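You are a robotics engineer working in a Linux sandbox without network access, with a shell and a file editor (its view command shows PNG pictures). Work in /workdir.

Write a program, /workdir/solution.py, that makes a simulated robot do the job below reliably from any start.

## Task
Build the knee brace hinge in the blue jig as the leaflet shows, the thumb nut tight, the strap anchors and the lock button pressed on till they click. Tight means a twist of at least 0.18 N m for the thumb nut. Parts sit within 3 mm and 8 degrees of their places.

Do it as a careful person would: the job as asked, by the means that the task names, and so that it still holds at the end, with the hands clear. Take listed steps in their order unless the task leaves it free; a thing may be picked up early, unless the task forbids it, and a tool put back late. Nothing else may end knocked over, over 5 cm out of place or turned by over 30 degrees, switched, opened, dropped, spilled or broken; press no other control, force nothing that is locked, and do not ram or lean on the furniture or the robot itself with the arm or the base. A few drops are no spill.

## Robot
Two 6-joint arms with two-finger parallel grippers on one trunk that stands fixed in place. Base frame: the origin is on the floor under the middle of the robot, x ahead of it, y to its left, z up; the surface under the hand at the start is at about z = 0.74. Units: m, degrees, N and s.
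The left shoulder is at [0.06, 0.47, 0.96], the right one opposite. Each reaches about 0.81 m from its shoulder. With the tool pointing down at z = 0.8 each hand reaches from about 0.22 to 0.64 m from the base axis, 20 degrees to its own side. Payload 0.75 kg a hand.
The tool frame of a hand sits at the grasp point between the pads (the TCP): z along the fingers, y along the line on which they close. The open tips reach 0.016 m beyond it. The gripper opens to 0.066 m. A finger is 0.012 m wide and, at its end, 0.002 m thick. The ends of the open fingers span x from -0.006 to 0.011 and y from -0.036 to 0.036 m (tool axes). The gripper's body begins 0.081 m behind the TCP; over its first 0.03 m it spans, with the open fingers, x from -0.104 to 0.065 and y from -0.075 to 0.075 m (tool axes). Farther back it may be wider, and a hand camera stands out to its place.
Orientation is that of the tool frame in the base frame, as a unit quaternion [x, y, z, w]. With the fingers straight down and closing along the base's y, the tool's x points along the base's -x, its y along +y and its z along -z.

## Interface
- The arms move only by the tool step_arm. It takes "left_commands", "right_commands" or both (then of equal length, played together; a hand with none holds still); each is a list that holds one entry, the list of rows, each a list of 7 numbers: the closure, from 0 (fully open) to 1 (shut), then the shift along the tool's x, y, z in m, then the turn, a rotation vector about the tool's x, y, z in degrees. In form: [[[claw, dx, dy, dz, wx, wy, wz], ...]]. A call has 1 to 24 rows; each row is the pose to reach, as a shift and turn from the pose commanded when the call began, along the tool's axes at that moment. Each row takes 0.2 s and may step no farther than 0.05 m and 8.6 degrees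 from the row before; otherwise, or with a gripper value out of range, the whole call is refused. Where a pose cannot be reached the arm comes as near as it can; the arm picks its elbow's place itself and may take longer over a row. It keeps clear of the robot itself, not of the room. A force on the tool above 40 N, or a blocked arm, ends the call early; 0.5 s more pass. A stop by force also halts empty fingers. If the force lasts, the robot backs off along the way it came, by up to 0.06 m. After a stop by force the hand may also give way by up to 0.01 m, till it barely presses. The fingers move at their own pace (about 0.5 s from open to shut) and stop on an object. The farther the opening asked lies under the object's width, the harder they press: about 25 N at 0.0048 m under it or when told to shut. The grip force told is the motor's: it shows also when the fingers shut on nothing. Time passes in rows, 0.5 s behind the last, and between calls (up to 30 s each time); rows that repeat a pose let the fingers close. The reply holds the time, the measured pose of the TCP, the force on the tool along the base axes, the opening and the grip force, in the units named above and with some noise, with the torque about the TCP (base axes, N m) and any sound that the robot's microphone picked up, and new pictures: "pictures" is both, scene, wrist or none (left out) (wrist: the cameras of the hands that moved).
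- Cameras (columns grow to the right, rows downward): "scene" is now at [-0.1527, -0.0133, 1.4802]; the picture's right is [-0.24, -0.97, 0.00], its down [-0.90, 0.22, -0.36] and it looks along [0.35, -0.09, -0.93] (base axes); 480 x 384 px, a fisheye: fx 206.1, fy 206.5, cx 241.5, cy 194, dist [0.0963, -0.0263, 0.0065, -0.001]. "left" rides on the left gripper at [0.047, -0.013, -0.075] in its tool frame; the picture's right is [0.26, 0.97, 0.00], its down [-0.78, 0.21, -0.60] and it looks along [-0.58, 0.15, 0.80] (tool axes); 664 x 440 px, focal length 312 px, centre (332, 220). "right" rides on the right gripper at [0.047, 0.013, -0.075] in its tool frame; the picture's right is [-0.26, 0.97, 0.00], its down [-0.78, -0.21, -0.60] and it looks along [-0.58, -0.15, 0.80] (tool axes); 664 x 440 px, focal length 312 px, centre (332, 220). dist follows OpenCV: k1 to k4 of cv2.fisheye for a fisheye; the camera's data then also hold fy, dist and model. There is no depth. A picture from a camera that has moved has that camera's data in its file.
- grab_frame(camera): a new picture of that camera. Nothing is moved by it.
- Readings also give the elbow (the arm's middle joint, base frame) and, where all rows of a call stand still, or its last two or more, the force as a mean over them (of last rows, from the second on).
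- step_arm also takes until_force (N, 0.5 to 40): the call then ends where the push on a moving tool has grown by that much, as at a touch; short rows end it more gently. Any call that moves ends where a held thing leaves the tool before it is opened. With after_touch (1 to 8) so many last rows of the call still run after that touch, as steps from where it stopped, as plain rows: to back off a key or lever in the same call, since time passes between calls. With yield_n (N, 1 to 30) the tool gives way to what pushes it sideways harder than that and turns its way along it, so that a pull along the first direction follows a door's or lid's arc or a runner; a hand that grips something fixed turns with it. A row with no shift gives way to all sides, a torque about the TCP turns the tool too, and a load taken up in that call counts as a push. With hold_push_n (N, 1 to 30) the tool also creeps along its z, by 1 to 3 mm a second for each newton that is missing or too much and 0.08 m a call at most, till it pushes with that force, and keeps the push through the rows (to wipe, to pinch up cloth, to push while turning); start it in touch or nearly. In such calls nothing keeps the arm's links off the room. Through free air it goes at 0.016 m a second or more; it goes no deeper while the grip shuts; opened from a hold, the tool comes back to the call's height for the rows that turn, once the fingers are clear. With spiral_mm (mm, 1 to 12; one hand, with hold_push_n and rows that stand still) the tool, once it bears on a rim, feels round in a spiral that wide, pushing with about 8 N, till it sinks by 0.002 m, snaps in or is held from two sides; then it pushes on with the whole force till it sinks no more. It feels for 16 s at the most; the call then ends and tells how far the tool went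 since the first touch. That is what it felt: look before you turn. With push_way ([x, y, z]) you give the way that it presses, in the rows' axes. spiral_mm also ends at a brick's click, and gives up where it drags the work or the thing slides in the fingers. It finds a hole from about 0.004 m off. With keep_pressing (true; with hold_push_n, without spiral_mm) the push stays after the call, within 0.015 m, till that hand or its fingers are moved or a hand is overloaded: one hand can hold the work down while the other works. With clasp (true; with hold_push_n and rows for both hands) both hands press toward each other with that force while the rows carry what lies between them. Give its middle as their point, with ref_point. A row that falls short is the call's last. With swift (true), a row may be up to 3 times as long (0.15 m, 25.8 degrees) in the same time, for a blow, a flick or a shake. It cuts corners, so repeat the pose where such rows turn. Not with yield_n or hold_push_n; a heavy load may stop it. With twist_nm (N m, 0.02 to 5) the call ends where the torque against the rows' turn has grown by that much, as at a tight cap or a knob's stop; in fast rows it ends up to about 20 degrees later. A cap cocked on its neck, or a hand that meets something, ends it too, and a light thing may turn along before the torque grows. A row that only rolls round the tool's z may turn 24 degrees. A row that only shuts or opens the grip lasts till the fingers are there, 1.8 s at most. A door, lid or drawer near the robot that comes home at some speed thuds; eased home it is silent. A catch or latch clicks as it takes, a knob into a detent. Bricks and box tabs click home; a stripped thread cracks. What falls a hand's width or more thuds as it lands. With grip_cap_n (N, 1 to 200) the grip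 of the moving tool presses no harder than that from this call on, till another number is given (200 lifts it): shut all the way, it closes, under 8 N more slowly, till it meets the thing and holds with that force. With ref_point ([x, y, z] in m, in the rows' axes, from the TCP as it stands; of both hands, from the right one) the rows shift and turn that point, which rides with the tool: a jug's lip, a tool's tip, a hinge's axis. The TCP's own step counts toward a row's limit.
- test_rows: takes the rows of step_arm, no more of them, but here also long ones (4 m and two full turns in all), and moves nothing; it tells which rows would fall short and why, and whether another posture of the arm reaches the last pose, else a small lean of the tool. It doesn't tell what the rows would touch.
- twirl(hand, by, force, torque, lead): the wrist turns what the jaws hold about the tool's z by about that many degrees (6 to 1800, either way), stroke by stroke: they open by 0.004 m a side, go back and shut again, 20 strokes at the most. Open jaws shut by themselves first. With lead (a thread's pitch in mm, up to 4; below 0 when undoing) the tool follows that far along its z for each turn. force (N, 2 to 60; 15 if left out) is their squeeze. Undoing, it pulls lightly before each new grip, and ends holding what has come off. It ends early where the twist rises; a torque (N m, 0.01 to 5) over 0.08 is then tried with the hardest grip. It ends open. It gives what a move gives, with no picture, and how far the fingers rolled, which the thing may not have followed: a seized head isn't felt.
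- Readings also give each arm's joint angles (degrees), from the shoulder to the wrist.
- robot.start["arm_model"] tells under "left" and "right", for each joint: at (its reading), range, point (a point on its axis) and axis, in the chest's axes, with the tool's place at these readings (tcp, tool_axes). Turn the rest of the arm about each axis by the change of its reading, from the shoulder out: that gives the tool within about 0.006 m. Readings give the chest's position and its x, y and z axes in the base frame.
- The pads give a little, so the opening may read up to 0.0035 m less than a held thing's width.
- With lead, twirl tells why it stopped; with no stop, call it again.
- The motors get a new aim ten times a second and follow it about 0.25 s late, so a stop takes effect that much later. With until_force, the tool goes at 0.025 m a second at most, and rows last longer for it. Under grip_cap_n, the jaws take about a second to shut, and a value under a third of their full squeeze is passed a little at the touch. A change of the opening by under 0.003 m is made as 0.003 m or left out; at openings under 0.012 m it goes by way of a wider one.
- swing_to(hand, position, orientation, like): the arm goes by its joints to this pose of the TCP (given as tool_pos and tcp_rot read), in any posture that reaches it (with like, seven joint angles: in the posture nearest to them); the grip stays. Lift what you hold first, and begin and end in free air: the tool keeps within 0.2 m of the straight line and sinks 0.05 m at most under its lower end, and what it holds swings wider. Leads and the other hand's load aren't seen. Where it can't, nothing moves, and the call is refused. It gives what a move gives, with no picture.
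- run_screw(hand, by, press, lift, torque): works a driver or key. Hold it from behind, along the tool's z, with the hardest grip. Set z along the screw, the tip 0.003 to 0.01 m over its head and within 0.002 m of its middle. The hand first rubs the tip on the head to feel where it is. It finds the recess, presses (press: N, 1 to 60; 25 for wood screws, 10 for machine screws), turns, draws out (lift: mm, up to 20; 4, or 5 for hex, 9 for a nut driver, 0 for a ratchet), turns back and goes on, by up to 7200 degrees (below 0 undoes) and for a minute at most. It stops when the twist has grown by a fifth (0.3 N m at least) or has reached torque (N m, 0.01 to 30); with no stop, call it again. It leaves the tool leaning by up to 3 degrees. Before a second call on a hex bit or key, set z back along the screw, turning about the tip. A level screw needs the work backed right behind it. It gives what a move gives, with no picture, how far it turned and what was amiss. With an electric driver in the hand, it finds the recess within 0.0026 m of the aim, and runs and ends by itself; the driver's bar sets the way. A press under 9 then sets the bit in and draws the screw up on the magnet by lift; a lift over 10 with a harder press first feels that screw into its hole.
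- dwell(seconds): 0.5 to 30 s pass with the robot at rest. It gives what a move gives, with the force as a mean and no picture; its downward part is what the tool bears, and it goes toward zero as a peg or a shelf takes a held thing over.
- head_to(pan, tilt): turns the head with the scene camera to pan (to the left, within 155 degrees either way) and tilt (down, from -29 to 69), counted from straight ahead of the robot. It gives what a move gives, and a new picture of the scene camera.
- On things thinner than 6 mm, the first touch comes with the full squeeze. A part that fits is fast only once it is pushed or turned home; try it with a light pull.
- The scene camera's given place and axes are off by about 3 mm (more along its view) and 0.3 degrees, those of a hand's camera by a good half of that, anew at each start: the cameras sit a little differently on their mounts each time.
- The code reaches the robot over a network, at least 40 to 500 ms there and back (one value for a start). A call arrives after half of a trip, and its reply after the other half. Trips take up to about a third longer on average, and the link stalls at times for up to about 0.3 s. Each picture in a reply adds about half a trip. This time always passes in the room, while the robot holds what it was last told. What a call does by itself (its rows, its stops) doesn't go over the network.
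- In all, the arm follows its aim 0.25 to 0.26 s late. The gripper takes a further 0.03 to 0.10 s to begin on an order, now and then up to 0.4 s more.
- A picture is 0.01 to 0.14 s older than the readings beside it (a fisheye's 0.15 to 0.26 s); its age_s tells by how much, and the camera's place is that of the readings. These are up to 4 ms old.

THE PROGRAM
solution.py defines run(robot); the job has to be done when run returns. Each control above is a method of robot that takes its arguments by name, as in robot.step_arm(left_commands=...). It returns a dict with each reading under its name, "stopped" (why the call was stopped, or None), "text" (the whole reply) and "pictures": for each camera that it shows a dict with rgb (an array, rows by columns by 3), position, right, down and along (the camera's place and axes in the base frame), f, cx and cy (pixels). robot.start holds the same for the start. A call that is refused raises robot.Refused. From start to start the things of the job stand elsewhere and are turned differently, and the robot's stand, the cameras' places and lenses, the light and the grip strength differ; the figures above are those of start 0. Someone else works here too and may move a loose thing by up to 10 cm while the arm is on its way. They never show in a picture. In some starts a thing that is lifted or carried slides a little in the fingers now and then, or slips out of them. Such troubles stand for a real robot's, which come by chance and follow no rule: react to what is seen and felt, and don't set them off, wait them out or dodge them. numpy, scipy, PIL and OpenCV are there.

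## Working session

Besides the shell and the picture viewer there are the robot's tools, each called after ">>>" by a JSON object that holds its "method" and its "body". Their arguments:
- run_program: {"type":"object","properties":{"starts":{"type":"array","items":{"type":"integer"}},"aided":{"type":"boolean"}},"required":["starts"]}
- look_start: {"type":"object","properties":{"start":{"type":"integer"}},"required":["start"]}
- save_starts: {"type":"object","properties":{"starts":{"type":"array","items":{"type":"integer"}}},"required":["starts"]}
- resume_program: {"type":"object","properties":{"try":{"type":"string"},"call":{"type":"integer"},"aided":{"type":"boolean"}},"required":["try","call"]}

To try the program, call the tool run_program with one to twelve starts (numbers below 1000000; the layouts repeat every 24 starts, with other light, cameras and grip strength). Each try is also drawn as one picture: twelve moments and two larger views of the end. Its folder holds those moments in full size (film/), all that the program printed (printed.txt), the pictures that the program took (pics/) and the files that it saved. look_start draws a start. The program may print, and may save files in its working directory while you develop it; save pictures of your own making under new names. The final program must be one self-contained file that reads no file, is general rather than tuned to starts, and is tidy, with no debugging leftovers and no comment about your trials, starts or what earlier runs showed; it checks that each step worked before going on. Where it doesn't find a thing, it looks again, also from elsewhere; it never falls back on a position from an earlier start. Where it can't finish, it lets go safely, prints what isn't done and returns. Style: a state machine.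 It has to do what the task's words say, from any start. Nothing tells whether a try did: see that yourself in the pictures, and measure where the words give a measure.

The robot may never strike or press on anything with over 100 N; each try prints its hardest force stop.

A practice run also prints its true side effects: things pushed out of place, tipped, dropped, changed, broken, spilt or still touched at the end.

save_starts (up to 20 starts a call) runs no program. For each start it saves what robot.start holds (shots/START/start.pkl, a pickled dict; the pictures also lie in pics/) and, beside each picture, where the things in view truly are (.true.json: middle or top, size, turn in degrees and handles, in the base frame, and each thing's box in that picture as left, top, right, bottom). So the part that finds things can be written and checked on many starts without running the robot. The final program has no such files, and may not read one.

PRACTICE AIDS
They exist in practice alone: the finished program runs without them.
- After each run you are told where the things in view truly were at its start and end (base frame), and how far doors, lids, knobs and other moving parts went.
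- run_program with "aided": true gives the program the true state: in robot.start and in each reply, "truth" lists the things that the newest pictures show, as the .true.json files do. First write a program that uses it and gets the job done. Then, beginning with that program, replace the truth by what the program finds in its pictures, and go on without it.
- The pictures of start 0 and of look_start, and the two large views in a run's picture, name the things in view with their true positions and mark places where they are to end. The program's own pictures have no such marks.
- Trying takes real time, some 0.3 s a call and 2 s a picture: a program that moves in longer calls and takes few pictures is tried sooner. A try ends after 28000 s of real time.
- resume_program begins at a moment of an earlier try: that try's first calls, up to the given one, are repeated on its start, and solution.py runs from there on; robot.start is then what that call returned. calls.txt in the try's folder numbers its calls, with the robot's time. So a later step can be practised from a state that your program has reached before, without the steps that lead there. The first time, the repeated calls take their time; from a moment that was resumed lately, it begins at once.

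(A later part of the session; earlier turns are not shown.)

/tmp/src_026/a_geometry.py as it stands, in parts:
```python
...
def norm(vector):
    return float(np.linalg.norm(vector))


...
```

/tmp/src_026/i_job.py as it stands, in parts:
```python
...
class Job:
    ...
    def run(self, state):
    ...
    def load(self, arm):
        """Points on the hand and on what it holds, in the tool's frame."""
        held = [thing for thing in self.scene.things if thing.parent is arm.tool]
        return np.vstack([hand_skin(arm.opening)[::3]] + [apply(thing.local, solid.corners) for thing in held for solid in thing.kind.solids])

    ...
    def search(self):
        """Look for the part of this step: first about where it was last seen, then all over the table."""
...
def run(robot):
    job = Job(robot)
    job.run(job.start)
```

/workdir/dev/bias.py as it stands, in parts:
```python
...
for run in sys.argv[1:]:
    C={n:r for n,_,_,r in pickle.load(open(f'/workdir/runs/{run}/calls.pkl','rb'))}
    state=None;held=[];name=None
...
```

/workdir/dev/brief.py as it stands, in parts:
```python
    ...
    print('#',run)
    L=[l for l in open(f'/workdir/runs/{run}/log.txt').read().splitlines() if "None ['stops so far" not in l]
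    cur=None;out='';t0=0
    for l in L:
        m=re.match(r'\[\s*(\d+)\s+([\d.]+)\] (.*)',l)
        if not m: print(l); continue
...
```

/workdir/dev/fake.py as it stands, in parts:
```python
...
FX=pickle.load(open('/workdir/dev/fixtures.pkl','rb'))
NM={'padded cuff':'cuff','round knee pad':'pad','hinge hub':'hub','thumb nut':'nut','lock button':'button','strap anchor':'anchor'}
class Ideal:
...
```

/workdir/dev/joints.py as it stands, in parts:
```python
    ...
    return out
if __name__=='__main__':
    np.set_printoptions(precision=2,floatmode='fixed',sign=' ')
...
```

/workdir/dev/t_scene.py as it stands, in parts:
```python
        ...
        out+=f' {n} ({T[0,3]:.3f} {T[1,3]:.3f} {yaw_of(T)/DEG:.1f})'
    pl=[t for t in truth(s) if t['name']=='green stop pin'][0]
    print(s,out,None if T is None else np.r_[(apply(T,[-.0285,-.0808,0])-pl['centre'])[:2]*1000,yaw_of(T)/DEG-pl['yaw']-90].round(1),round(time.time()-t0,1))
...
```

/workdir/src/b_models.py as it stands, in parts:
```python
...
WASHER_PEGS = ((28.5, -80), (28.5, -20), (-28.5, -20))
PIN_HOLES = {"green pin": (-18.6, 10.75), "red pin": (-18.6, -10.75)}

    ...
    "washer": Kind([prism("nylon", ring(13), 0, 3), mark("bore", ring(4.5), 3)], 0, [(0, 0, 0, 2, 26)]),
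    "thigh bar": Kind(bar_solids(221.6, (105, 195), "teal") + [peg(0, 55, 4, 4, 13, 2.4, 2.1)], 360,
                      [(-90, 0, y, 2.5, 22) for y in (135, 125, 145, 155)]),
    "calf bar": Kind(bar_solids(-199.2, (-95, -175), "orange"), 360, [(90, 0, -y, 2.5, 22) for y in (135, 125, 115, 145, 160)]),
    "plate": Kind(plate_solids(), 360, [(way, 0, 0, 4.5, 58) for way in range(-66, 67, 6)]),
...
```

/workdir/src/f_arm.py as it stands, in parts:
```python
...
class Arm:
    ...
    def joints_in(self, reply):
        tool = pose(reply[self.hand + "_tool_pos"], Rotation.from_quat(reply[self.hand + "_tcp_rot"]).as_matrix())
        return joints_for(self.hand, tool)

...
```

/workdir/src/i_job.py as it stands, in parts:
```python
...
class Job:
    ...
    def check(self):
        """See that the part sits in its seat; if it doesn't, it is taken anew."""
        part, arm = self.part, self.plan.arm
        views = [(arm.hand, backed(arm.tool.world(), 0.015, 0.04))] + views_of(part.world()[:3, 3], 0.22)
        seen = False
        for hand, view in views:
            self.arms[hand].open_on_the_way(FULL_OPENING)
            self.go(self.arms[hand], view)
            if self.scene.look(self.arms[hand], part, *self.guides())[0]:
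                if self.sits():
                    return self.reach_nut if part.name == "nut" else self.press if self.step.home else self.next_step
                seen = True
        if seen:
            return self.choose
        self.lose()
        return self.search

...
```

```bash
cd /workdir; cat > dev/ins.py <<'E'
"""ins.py run... : every insertion attempt"""
import sys,re,glob,pickle,numpy as np,collections
from scipy.spatial.transform import Rotation
np.set_printoptions(suppress=True,precision=1,linewidth=200)
KEY={'pad':'knee pad','hub':'hinge hub','washer':'washer','plate':'angle plate','nut':'thumb nut','button':'lock button','anchor':'strap anchor','cuff':'padded cuff','thigh bar':'thigh bar','calf bar':'calf bar','green pin':'green stop','red pin':'red stop'}
SEARCH=((0, 0), (-0.5, 0), (-1.8, 0), (1.3, 0), (-0.3, 1.4), (-0.3, -1.4), (-3, 0), (0, 0))
def things(r,name):
    T=r.get('truth'); T=T.get('things',T) if isinstance(T,dict) else T
    return [t for t in T or [] if KEY[name] in t['name']]
def attempts(run):
    C={n:r for n,_,_,r in pickle.load(open(f'/workdir/runs/{run}/calls.pkl','rb'))}
    out=[];cur=[];state=None;prev=''
    for l in open(f'/workdir/runs/{run}/log.txt'):
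        m=re.match(r'\[\s*(\d+)\s+([\d.]+)\] (.*)',l)
        if not m: continue
        n,s=int(m[1]),m[3]
        miss=re.search(r'miss \[(.*?)\] \[(.*?)\] F \[(.*?)\]',s)
        if miss: mm,rot,F=(np.array(g.split(),float) for g in miss.groups())
        if s.startswith('== '):
            state=s.split()[1]; step=int(s.split()[3])
            if state=='place': k=0
            if state=='next_step': 
                for a in cur: a['final']=final
                out+=cur; cur=[]
        elif s.startswith('plan'): p=s.split(); i=p.index('cost'); name=' '.join(p[1:i-1]); hand=p[i-1]
        elif state=='place' and s.startswith(('  glide','  hover')):
            g=(n,mm,F,rot); prev='g'
            if s.startswith('  hover'): hov=mm
        elif state=='place' and s.startswith('  sink') and prev=='g':
            r=C[g[0]]; R=Rotation.from_quat(r[hand+'_tcp_rot']).as_matrix(); h=np.arctan2(-R[1,0],-R[0,0]); T=things(r,name)
            t=min(T,key=lambda t:np.linalg.norm(np.subtract(t['centre'],r[hand+'_tool_pos']))) if T else None
            cur.append(dict(run=run,step=step,name=name,hand=hand,k=k,n=g[0],miss=g[1],rot=g[3],hover=hov,h=h,true=t,stages=[],sinks=[mm])); k+=1; prev='s'
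        elif state=='place' and s.startswith('  sink'): cur[-1]['sinks'].append(mm)
        elif state=='place' and s.startswith('  entered') and cur: cur[-1]['stages'].append((float(s.split()[1]),float(s.split()[3])))
        elif s.startswith('sits'):
            T=things(C[n],name); final=min(T,key=lambda t:np.linalg.norm(np.subtract(t['centre'],C[max(m for m in C if m<n and hand+'_tool_pos' in C[m])][hand+'_tool_pos'])*[1,1,0.3]+[0,0,0])) if T else None
    for a in out:
        a['ok1']=a['stages'][0][1]<a['stages'][0][0]+2.8; a['ok']=all(b<h+2.8 for h,b in a['stages'])
        if a['true'] and a['final']:
            d=np.subtract(a['true']['centre'],a['final']['centre'])*1000; c,s=np.cos(a['h']),np.sin(a['h']); a['off']=np.array([c*d[0]+s*d[1],-s*d[0]+c*d[1]]); a['xy']=d[:2]
        else: a['off']=np.array([np.nan]*2)
        a['aim']=a['miss'][:2]+SEARCH[a['k']]
    return out
if __name__=='__main__':
    A=[a for run in sys.argv[1:] for a in attempts(run)]
    for name in KEY:
        B=[a for a in A if a['name']==name and np.linalg.norm(a['off'])<6]
        if not B: continue
        bias=np.array([a['off']-a['aim'] for a in B])
        print(f"{name:10s} n{len(B):3d} first ok {np.mean([a['ok'] for a in B if a['k']==0]):.2f} all ok {np.mean([a['ok'] for a in B]):.2f} true-believed",bias.mean(0),'sd',bias.std(0))
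        for key in ('aim','off'):
            print('      ',key,'  '.join(f"{x:+.1f}:{sum(a['ok1'] for a in B if round(a[key][0]*2)/2==x)}/{sum(1 for a in B if round(a[key][0]*2)/2==x)}" for x in np.arange(-3,3.1,.5) if any(round(a[key][0]*2)/2==x for a in B)))
E
python3 dev/ins.py 026_start{0,1,2,3,4,5,6,7,8,9}
```

```text
pad        n 10 first ok 1.00 all ok 1.00 true-believed [ 0.2 -0.3] sd [0.7 0.5]
       aim -1.0:1/1  +0.0:5/5  +0.5:4/4
       off +0.0:7/7  +0.5:1/1  +1.0:1/1  +2.0:1/1
hub        n 11 first ok 0.90 all ok 0.91 true-believed [-0.1 -0.6] sd [0.5 0.5]
       aim -0.5:3/3  +0.0:6/7  +0.5:1/1
       off -1.0:1/2  -0.5:1/1  +0.0:6/6  +0.5:2/2
washer     n 43 first ok 0.54 all ok 0.60 true-believed [ 0.9 -0.1] sd [1.  0.7]
       aim -2.0:2/2  -1.5:0/1  -1.0:3/3  -0.5:8/9  +0.0:12/21  +0.5:1/4  +1.0:0/1  +2.0:0/1  +3.0:0/1
       off -2.0:1/1  -1.5:0/1  -1.0:1/1  -0.5:0/1  +0.0:10/14  +0.5:5/6  +1.0:2/2  +1.5:4/7  +2.0:1/6  +2.5:1/1  +3.0:1/1
plate      n  8 first ok 1.00 all ok 1.00 true-believed [-0.3 -0. ] sd [1.  0.8]
       aim -0.5:1/1  +0.0:4/4  +0.5:2/2  +1.0:1/1
       off -1.5:2/2  -0.5:1/1  +0.0:2/2  +0.5:2/2  +1.5:1/1
nut        n 10 first ok 0.75 all ok 0.80 true-believed [ 0.1 -0.2] sd [0.6 0.4]
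       aim -1.0:1/1  -0.5:1/1  +0.0:5/7  +0.5:1/1
       off -1.5:1/1  -1.0:1/1  -0.5:1/1  +0.0:3/4  +0.5:2/2  +1.0:0/1
button     n 10 first ok 0.71 all ok 0.70 true-believed [0.3 0.9] sd [0.3 0.5]
       aim -1.5:1/1  -1.0:1/1  -0.5:1/2  +0.0:3/5  +0.5:1/1
       off -1.0:2/2  +0.0:3/6  +1.0:2/2
anchor     n 24 first ok 0.90 all ok 0.92 true-believed [0.6 0.2] sd [0.5 0.6]
       aim -1.5:1/1  -1.0:1/1  -0.5:4/5  +0.0:10/11  +0.5:5/5  +1.0:1/1
       off +0.0:11/12  +1.0:11/12
cuff       n 44 first ok 0.90 all ok 0.91 true-believed [-0.5  0. ] sd [0.8 0.7]
       aim -1.5:1/1  -1.0:6/6  -0.5:8/8  +0.0:18/20  +0.5:6/8  +1.0:1/1
       off -2.0:8/9  -1.0:11/13  -0.5:3/3  +0.0:13/14  +0.5:1/1  +1.0:4/4
thigh bar  n  9 first ok 1.00 all ok 1.00 true-believed [-0.1  0.8] sd [0.5 0.5]
       aim -0.5:1/1  +0.0:6/6  +0.5:2/2
       off -1.0:2/2  +0.0:6/6  +1.0:1/1
calf bar   n 42 first ok 0.08 all ok 0.24 true-believed [-0.1  0.3] sd [0.9 0.8]
       aim -3.0:0/1  -2.0:4/4  -1.5:2/4  -1.0:4/5  -0.5:7/12  +0.0:3/9  +0.5:1/2  +1.0:0/2  +1.5:0/1  +2.0:0/1
       off -3.0:0/2  -2.0:3/4  -1.5:1/1  -1.0:11/14  +0.0:4/12  +1.0:2/6  +3.0:0/1
green pin  n  9 first ok 0.88 all ok 0.89 true-believed [0.2 0.2] sd [0.5 0.7]
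       aim -0.5:5/5  +0.0:2/2  +0.5:1/1  +1.0:0/1
       off -1.5:1/1  -0.5:1/1  +0.0:3/3  +0.5:2/2  +1.0:1/1  +1.5:0/1
red pin    n  8 first ok 1.00 all ok 1.00 true-believed [-0.   0.9] sd [0.6 0.5]
       aim -0.5:3/3  +0.0:3/3  +0.5:2/2
       off -1.0:1/1  -0.5:3/3  +0.0:1/1  +0.5:2/2  +1.5:1/1
```

```bash
cd /workdir; cat > /tmp/t1.py <<'E'
import sys; sys.path.insert(0,'/workdir/dev')
from ins import *
A=[a for s in range(10) for a in attempts(f'026_start{s}')]
for a in A:
    if a['name']==sys.argv[1]: print(a['run'][-1],a['step'],a['k'],f"@{a['n']}",f"h{np.degrees(a['h']):.0f}",'hov',a['hover'][:2],'aim',a['aim'],'rot',a['rot'],'off',a['off'],'yaw',a['true'] and (a['true']['yaw'],a['true']['tilt']),a['stages'],'end',a['sinks'][-1],'OK' if a['ok'] else '')
E
python3 /tmp/t1.py "calf bar"; python3 /tmp/t1.py "thigh bar"
```

```text
0 9 0 @422 h95 hov [-1.7 -0.6] aim [ 0.7 -0.4] rot [-0.1  0.  -0.1] off [ 1.  -0.1] yaw (-91.0, 0) [(24.0, 30.7)] end [ 1.8 -0.8  0.9] 
0 9 1 @434 h95 hov [-2.6  2.1] aim [-0.7  0.3] rot [ 0.1  0.  -0.1] off [-0.8  2.1] yaw (-91.0, 0) [(24.0, 24.6), (2.0, 7.8)] end [ 1.7 -1.2  2.3] 
0 9 2 @449 h94 hov [-1.5  2.3] aim [-1.6  0.4] rot [-0.1  0.2  0.1] off [-2.9  1.2] yaw (-91.0, 1) [(24.0, 29.7)] end [ 2.1 -2.   5. ] 
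0 9 3 @470 h93 hov [-0.2  1.9] aim [1.8 0.6] rot [ 0.2  0.3 -0.2] off [0.1 2. ] yaw (-91.0, 1) [(24.0, 29.5)] end [ 2.2 -0.6  0.7] 
0 9 4 @494 h93 hov [-1.6  3. ] aim [0.3 1.9] rot [-0.   0.  -0.1] off [-0.8  3.1] yaw (-91.0, 0) [(24.0, 24.4), (2.0, 7.0)] end [ 1.8 -2.7  1.6] 
0 9 5 @515 h93 hov [-1.2  1.9] aim [-0.4 -1.8] rot [ 0.  0. -0.] off [-1.  -0.9] yaw (-91.0, 0) [(24.0, 29.5)] end [ 1.9 -2.1  5. ] 
0 9 6 @533 h93 hov [-1.5  2.4] aim [-3.2 -0.2] rot [0.  0.  0.4] off [-4.   0.2] yaw (-90.0, 1) [(24.0, 30.0)] end [ 1.5 -3.5  5.8] 
0 9 7 @552 h93 hov [-1.8  1.5] aim [-0.3 -0.2] rot [0.1 0.  0.2] off [-2.   0.1] yaw (-91.0, 0) [(24.0, 29.8)] end [ 1.7 -3.   3.8] 
0 9 0 @580 h95 hov [-0.9 -1.5] aim [-0.1 -0.5] rot [-0.1 -0.  -0.3] off [0.1 1. ] yaw (-91.0, 0) [(24.0, 29.5)] end [ 0.6 -0.   0.9] 
0 9 1 @601 h94 hov [-1.2  2.2] aim [-1.   0.2] rot [ 0.2 -0.  -0.2] off [-0.9  1.1] yaw (-91.0, 0) [(24.0, 29.8)] end [ 0.7 -0.8  5.1] 
0 9 2 @611 h94 hov [-0.9  3. ] aim [-1.6  0. ] rot [ 0.1  0.1 -0.2] off [-2.8  2.2] yaw (-91.0, 0) [(24.0, 30.2)] end [ 1.8 -1.8  3.6] 
0 9 3 @634 h95 hov [-1.   1.7] aim [ 0.9 -0.5] rot [-0.2  0.2  0.1] off [ 0. -0.] yaw (-91.0, 0) [(24.0, 29.9)] end [ 1.4 -2.7  4.5] 
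0 9 4 @653 h94 hov [-0.4  1.8] aim [0.1 1.9] rot [ 0.1 -0.1  0.1] off [-0.8  2.1] yaw (-91.0, 0) [(24.0, 24.2), (2.0, 3.3)] end [ 0.8 -2.3  1. ] OK
1 9 0 @335 h82 hov [-2.8  0.3] aim [-0.4 -0.1] rot [-0.1 -0.4  0. ] off [-1.  -0.1] yaw (-89.0, 1) [(24.0, 23.8), (3.0, 2.0)] end [ 1.5  0.8 -1. ] OK
2 9 0 @285 h82 hov [-3.6  0.8] aim [-0.2 -0.5] rot [-0.2  0.1 -0. ] off [0. 0.] yaw (-89.0, 1) [(24.0, 29.7)] end [ 1.5 -0.8  4.5] 
2 9 1 @297 h83 hov [-3.   0.5] aim [-0.4  0.1] rot [ 0.1 -0.2  0.1] off [0. 0.] yaw (-89.0, 0) [(24.0, 25.0), (3.0, 16.4)] end [ 2.7 -1.4 14.1] 
2 9 2 @311 h83 hov [-2.3  0.8] aim [-2.2 -0.3] rot [ 0.2  0.1 -0.1] off [-2.  -0.3] yaw (-89.0, 0) [(24.0, 23.6), (3.0, 13.0)] end [ 2.4 -1.7  9.9] 
2 9 3 @335 h82 hov [-2.4  2.2] aim [ 1.4 -0.4] rot [-0.1 -0.  -0.2] off [1.  0.1] yaw (-89.0, 1) [(24.0, 31.1)] end [ 1.4 -1.6  4.2] 
2 9 4 @348 h82 hov [-2.5  1.8] aim [-0.6  0.9] rot [-0.1  0.2 -0. ] off [-0.1  1. ] yaw (-89.0, 0) [(24.0, 27.6)] end [ 0.8 -1.8  0.3] 
2 9 5 @364 h82 hov [-2.   1.3] aim [-0.8 -1.1] rot [-0.1  0.3  0.1] off [-0.9 -1.1] yaw (-89.0, 0) [(24.0, 24.0), (3.0, 16.1)] end [ 1.3 -1.  12.6] 
2 9 6 @379 h82 hov [-3.   1.8] aim [-3.3 -0.4] rot [ 0.1 -0.2 -0.1] off [-4.  -0.5] yaw (-89.0, 0) [(24.0, 30.2)] end [ 1.4 -1.   0.9] 
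2 9 7 @390 h82 hov [-2.4  1.3] aim [-0.2  0.3] rot [-0.1  0.1  0.1] off [-1.  -0.1] yaw (-89.0, 1) [(24.0, 23.7), (3.0, 13.6)] end [ 2.1 -2.4 12. ] 
2 9 0 @432 h84 hov [-3.1 -1.4] aim [ 0.2 -0.7] rot [-0.8  0.1  0.1] off [ 0.1 -1. ] yaw (-89.0, 1) [(24.0, 23.1), (2.0, 9.7)] end [ 1.2 -1.5 12. ] 
2 9 1 @446 h83 hov [-2.5 -0.4] aim [-0.3 -0.3] rot [-0.4  0.   0.1] off [ 0.1 -1. ] yaw (-89.0, 0) [(24.0, 24.3), (2.0, 10.3)] end [ 1.4 -1.  12.1] 
2 9 2 @481 h82 hov [-1.   1.5] aim [-1.9 -2. ] rot [-0.3 -0.1  0. ] off [-1.7 -2.2] yaw (-89.0, 0) [(24.0, 16.8), (2.0, 2.1)] end [ 1.5 -0.9  3.7] OK
2 9 0 @520 h80 hov [-3.3  1.1] aim [0. 0.] rot [-0.   0.2 -0.1] off [-1.  -0.2] yaw (-89.0, 1) [(24.0, 30.8)] end [ 1.2 -1.4  2.8] 
2 9 1 @534 h80 hov [-2.5  0.6] aim [-0.5 -0.2] rot [-0.3  0.1  0. ] off [-1.  -0.2] yaw (-89.0, 1) [(24.0, 25.0), (0.0, 2.0)] end [1.3 0.  1. ] OK
3 9 0 @296 h93 hov [-0.6  2.2] aim [ 0.1 -0.2] rot [-0.  -0.2 -0.9] off [0.1 2. ] yaw (-89.0, 0) [(24.0, 29.7)] end [ 1.1 -1.1  1. ] 
3 9 1 @320 h92 hov [-3.9  1.1] aim [-0.9  0. ] rot [-0.2  0.1 -0. ] off [-1.  0.] yaw (-89.0, 0) [(24.0, 23.9), (2.0, 2.4)] end [ 0.7 -0.8  0.3] OK
4 9 0 @316 h90 hov [-1.7  1.7] aim [0.2 0.3] rot [-0.2 -0.1  0.2] off [3. 0.] yaw (-90.0, 1) [(24.0, 30.8)] end [ 1.8 -1.9  3.3] 
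4 9 1 @334 h89 hov [-3.3  1. ] aim [-0.8 -0.5] rot [-0.2  0.2 -0. ] off [1. 0.] yaw (-90.0, 1) [(24.0, 23.9), (3.0, 15.5)] end [ 1.1 -1.4 10.6] 
4 9 2 @348 h89 hov [-3.3  1.3] aim [-2.2  0.3] rot [-0.2  0.  -0. ] off [-1.  1.] yaw (-90.0, 1) [(24.0, 24.3), (3.0, 3.7)] end [ 1.2 -1.2  0.2] OK
5 9 0 @292 h90 hov [-1.4 -2.1] aim [-0.2 -0.1] rot [-0.   0.1 -0.2] off [0. 0.] yaw (-90.0, 0) [(24.0, 30.1)] end [ 1.1 -0.2  0.8] 
5 9 1 @316 h90 hov [-1.7  1. ] aim [-1.6  0.7] rot [ 0.  -0.  -0.1] off [-2.  1.] yaw (-90.0, 0) [(24.0, 22.0), (3.0, 5.1)] end [ 0.2 -0.1  0.7] OK
6 9 0 @279 h89 hov [-3.5  0.3] aim [-0.3 -0.2] rot [-0.   0.  -0.2] off [-0.  1.] yaw (-90.0, 0) [(24.0, 30.0)] end [ 0.6 -0.4  1.1] 
6 9 1 @305 h89 hov [-2.4  3.7] aim [-1.2 -0.3] rot [ 0.3 -0.1 -0. ] off [-1.  1.] yaw (-90.0, 0) [(24.0, 24.5), (4.0, 16.3)] end [ 0.8 -1.8 11.1] 
6 9 2 @343 h90 hov [-2.8  1.5] aim [-1.9  0.4] rot [ 0.2 -0.1  0.2] off [-2.  1.] yaw (-90.0, 0) [(24.0, 24.9), (4.0, 5.0)] end [ 1.2 -1.6  0.6] OK
8 9 0 @383 h93 hov [-0.   3.8] aim [1.1 1.6] rot [ 0.1 -0.1  0.3] off [ 1. -0.] yaw (-89.0, 0) [(24.0, 30.8)] end [1.9 0.8 1.9] 
8 9 1 @399 h92 hov [-0.8  1.1] aim [-0.3  0.3] rot [-0.   0.2  0.2] off [ 0. -0.] yaw (-89.0, 1) [(24.0, 23.3), (2.0, 4.2)] end [0.1 1.1 0.8] OK
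9 9 0 @284 h92 hov [-0.8 -1.3] aim [-0.3 -0.1] rot [-0.1 -0.2  0. ] off [ 1. -1.] yaw (-90.0, 0) [(24.0, 23.9), (3.0, 16.5)] end [ 0.3 -1.2 12.8] 
9 9 1 @307 h92 hov [-0.1 -0.2] aim [-0.3 -0.3] rot [-0.   0.3  0.1] off [ 0.9 -2. ] yaw (-90.0, 1) [(24.0, 29.4)] end [ 0.9 -0.9  1.5] 
9 9 2 @319 h92 hov [ 0.3 -0.8] aim [-1.5  0.2] rot [-0.2 -0.1 -0.3] off [-1.  0.] yaw (-90.0, 2) [(24.0, 18.5), (3.0, 4.6)] end [0.6 0.6 1. ] OK
0 7 0 @279 h-92 hov [-1.7  2.3] aim [0.1 0. ] rot [-0.1  0.1  0. ] off [-0.  0.] yaw (-90.0, 0) [(31.0, 31.3), (0.0, 0.3)] end [-0.2 -0.2 -0.1] OK
1 7 0 @250 h-93 hov [-1.5  4.1] aim [0.2 0.2] rot [ 0.1 -0.2  0.2] off [-0.1  2. ] yaw (-90.0, 0) [(31.0, 29.7), (0.0, 0.9)] end [0.8 0.1 0.4] OK
2 7 0 @232 h-88 hov [-1.7  1.8] aim [-0.4  0. ] rot [ 0.1 -0.1  0.1] off [0. 1.] yaw (-90.0, 0) [(31.0, 30.3), (1.0, 1.9)] end [ 0.5 -2.   0.3] OK
3 7 0 @232 h-88 hov [-0.8  2.8] aim [-0.2 -0.2] rot [ 0.3 -0.2 -0.2] off [-1.  1.] yaw (-90.0, 0) [(31.0, 31.4), (0.0, 1.4)] end [ 0.8 -2.8  0.6] OK
4 7 0 @264 h-95 hov [2.3 2.1] aim [ 0.2 -0.1] rot [ 0.1  0.  -0. ] off [-0.  0.] yaw (-90.0, 1) [(31.0, 28.6), (0.0, 0.9)] end [-0.2  0.1 -0. ] OK
5 7 0 @240 h-92 hov [-2.6  2.7] aim [-0.2  0.2] rot [-0.4  0.  -0.1] off [-0.  1.] yaw (-90.0, 0) [(31.0, 31.2), (1.0, 1.2)] end [ 0.6 -2.5 -0.6] OK
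6 7 0 @218 h-87 hov [1.9 1. ] aim [ 0.3 -0.1] rot [ 0.   0.1 -0.1] off [1.1 0.9] yaw (-90.0, 0) [(31.0, 30.5), (1.0, 1.2)] end [-0.2 -1.6 -0.7] OK
8 7 0 @311 h-88 hov [-1.6  0.2] aim [-0.2  0.1] rot [-0.1  0.  -0.1] off [-1.  1.] yaw (-90.0, 1) [(31.0, 30.3), (0.0, 0.9)] end [ 1.1 -1.1  0.3] OK
9 7 0 @234 h-90 hov [2.  1.9] aim [ 0.3 -0.5] rot [-0.3  0.   0.1] off [0. 0.] yaw (-90.0, 0) [(31.0, 28.2), (1.0, 0.6)] end [-0.9 -0.3 -1.5] OK
```

```bash
cd /workdir; for s in 0 1 2 3 4 5 6 8; do echo "start $s"; python3 - $s <<'E'
import sys,re,pickle
s=sys.argv[1]
C={n:r for n,_,_,r in pickle.load(open(f'/workdir/runs/026_start{s}/calls.pkl','rb'))}
def yaw(n,key):
    T=C[n].get('truth'); T=T.get('things',T) if isinstance(T,dict) else T
    return next((t['yaw'] for t in T if key in t['name']),None)
L=[];cur=[];allt=[]
for l in open(f'/workdir/runs/026_start{s}/log.txt'):
    m=re.match(r'\[\s*(\d+)\s+[\d.]+\]\s+turned \d+/\d+ twist (\S+):',l)
    if m: cur.append(f"{m[2]}({yaw(int(m[1]),'nut'):.0f})"); allt.append(float(m[2]))
    m=re.search(r'stroke (\d+) turned (\d+) tight (\w+) height (\S+):',l)
    if m: L.append(f"   #{m[1]} {m[2]}deg h{m[4]} "+' '.join(cur)); cur=[]
import numpy as np
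print('   median',np.median(allt),'free range',np.percentile(allt[:-14],[0,5,95,100]).round(2)); print('\n'.join(L[-4:]))
E
done
```

```text
start 0
   median 0.06 free range [-0.02  0.01  0.09  0.1 ]
   #33 64deg h-7.2 0.03(-5) 0.06(-17) 0.04(-28) 0.06(-41) 0.13(-53)
   #34 64deg h-7.0 0.06(-65) 0.04(-78) -0.01(-90) 0.13(-103) 0.14(-115)
   #35 25deg h-7.1 0.22(-128) 0.38(-141)
   #36 26deg h-7.0 0.24(-143) 0.34(-146)
start 1
   median 0.06 free range [-0.03 -0.01  0.1   0.11]
   #29 72deg h-7.0 0.08(92) 0.04(80) 0.02(68) 0.06(56) 0.07(44) 0.04(33)
   #30 71deg h-7.0 0.09(21) 0.03(9) 0.04(-3) 0.10(-15) 0.11(-27) 0.12(-39)
   #31 59deg h-7.1 0.09(-51) 0.14(-62) 0.07(-66) 0.24(-77) 0.46(-88)
   #32 23deg h-6.9 0.01(-88) 0.56(-96)
start 2
   median 0.06 free range [-0.04 -0.01  0.11  0.12]
   #29 72deg h-7.0 0.10(113) 0.05(101) 0.04(89) 0.07(77) 0.04(65) 0.06(52)
   #30 72deg h-7.0 0.11(41) 0.06(29) 0.04(18) 0.08(7) 0.06(-5) 0.13(-17)
   #31 71deg h-7.1 0.05(-28) -0.01(-41) 0.05(-53) 0.17(-65) 0.28(-77) 0.42(-89)
   #32 36deg h-7.1 0.01(-89) 0.23(-95) 0.57(-106)
start 3
   median 0.06 free range [-0.01 -0.    0.1   0.12]
   #29 71deg h-7.3 0.07(60) 0.08(48) 0.00(36) 0.05(24) 0.04(12) 0.10(0)
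   #30 72deg h-7.1 0.01(-12) 0.07(-24) -0.00(-36) 0.05(-48) 0.07(-60) 0.11(-72)
   #31 46deg h-7.1 0.11(-83) 0.18(-95) 0.23(-107) 0.34(-119)
   #32 11deg h-7.1 0.60(-129)
start 4
   median 0.06 free range [-0.03  0.    0.1   0.12]
   #33 64deg h-7.0 0.09(51) 0.00(39) 0.04(26) 0.09(13) 0.13(0)
   #34 64deg h-7.0 0.09(-13) 0.05(-26) 0.07(-38) 0.07(-51) 0.12(-64)
   #35 50deg h-7.2 0.16(-77) 0.26(-89) 0.25(-101) 0.57(-112)
   #36 50deg h-7.4 0.23(-117) 0.26(-117) 0.12(-117) 0.59(-125)
start 5
   median 0.06 free range [-0.02  0.    0.11  0.13]
   #29 72deg h-7.1 0.08(40) 0.04(29) -0.01(17) 0.05(5) 0.09(-7) 0.09(-19)
   #30 71deg h-7.0 0.08(-30) 0.06(-42) 0.02(-55) 0.06(-67) 0.09(-79) 0.11(-91)
   #31 72deg h-6.8 0.14(-103) 0.13(-115) 0.07(-126) 0.11(-130) 0.21(-134) 0.42(-145)
   #32 36deg h-6.8 0.30(-147) -0.04(-147) 0.47(-153)
start 6
   median 0.05 free range [-0.06 -0.02  0.1   0.12]
   #29 71deg h-6.9 0.08(106) 0.07(93) 0.06(81) 0.06(69) 0.03(57) 0.10(45)
   #30 72deg h-7.1 0.12(35) 0.08(22) 0.00(11) 0.02(-1) 0.08(-13) 0.07(-25)
   #31 60deg h-6.9 0.14(-37) 0.07(-49) -0.02(-61) 0.14(-73) 0.38(-85)
   #32 11deg h-6.9 0.41(-85)
start 8
   median 0.06 free range [-0.02  0.01  0.1   0.11]
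   #29 72deg h-7.2 0.07(-177) 0.09(171) 0.05(159) 0.04(147) 0.11(135) 0.04(123)
   #30 72deg h-7.3 0.10(112) 0.01(100) 0.07(87) 0.03(76) 0.08(64) 0.05(51)
   #31 59deg h-7.2 0.13(40) 0.11(29) 0.04(24) 0.17(13) 0.36(2)
   #32 36deg h-7.2 -0.03(2) 0.16(-8) 0.41(-19)
```

View /workdir/runs/026_start4/film.png

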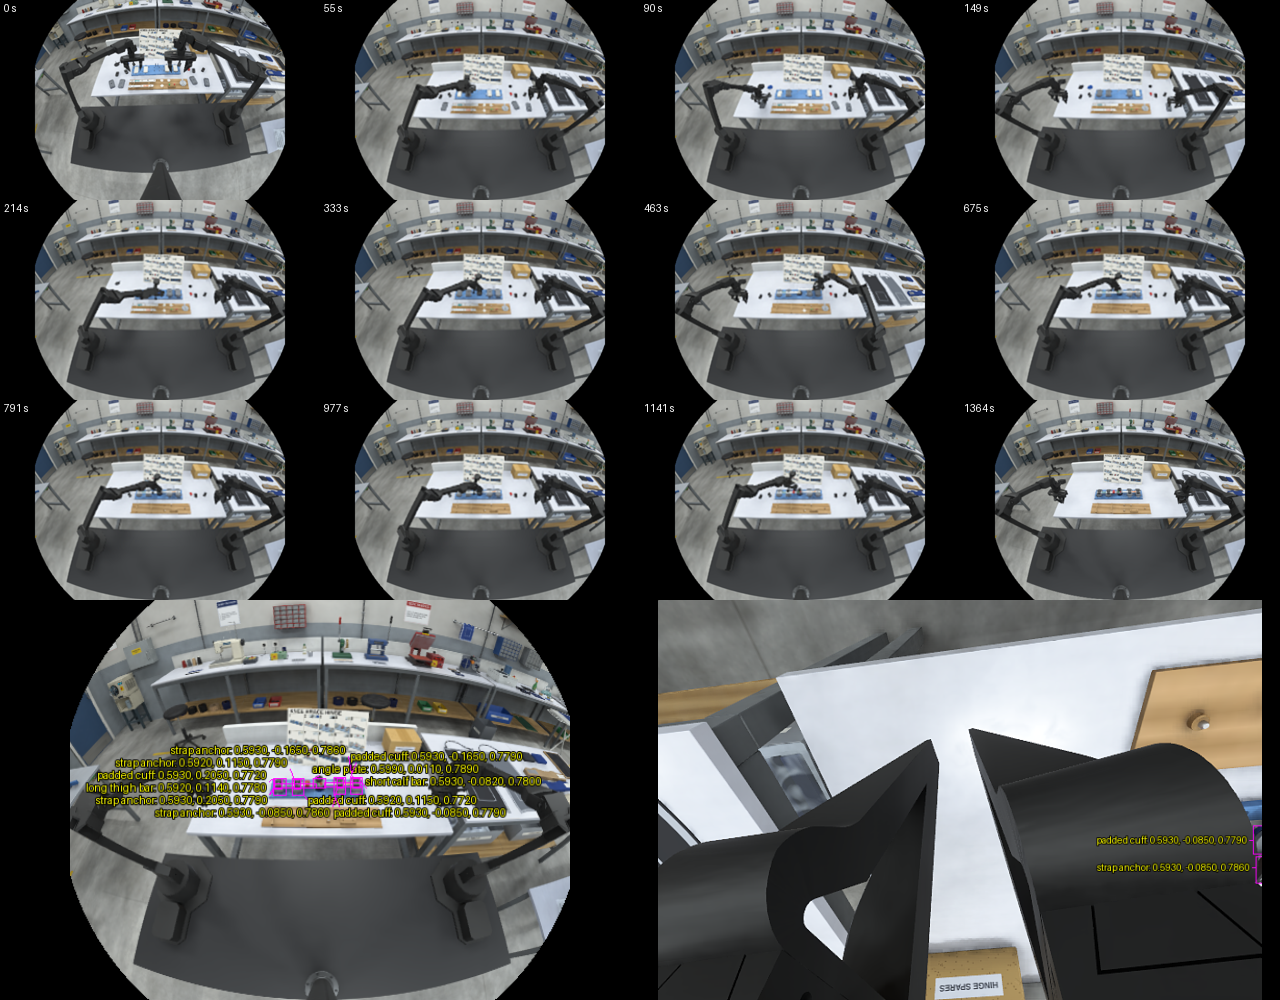

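```bash
cd /workdir; ls; wc -l src/*.py
```

```text
dev
pics
runs
shots
solution.py
src
start0
  191 src/a_geometry.py
  130 src/b_models.py
  327 src/c_vision.py
   63 src/d_arm_model.py
  156 src/e_belief.py
  264 src/f_arm.py
  160 src/g_scene.py
  185 src/h_plan.py
  507 src/i_job.py
 1983 total
```

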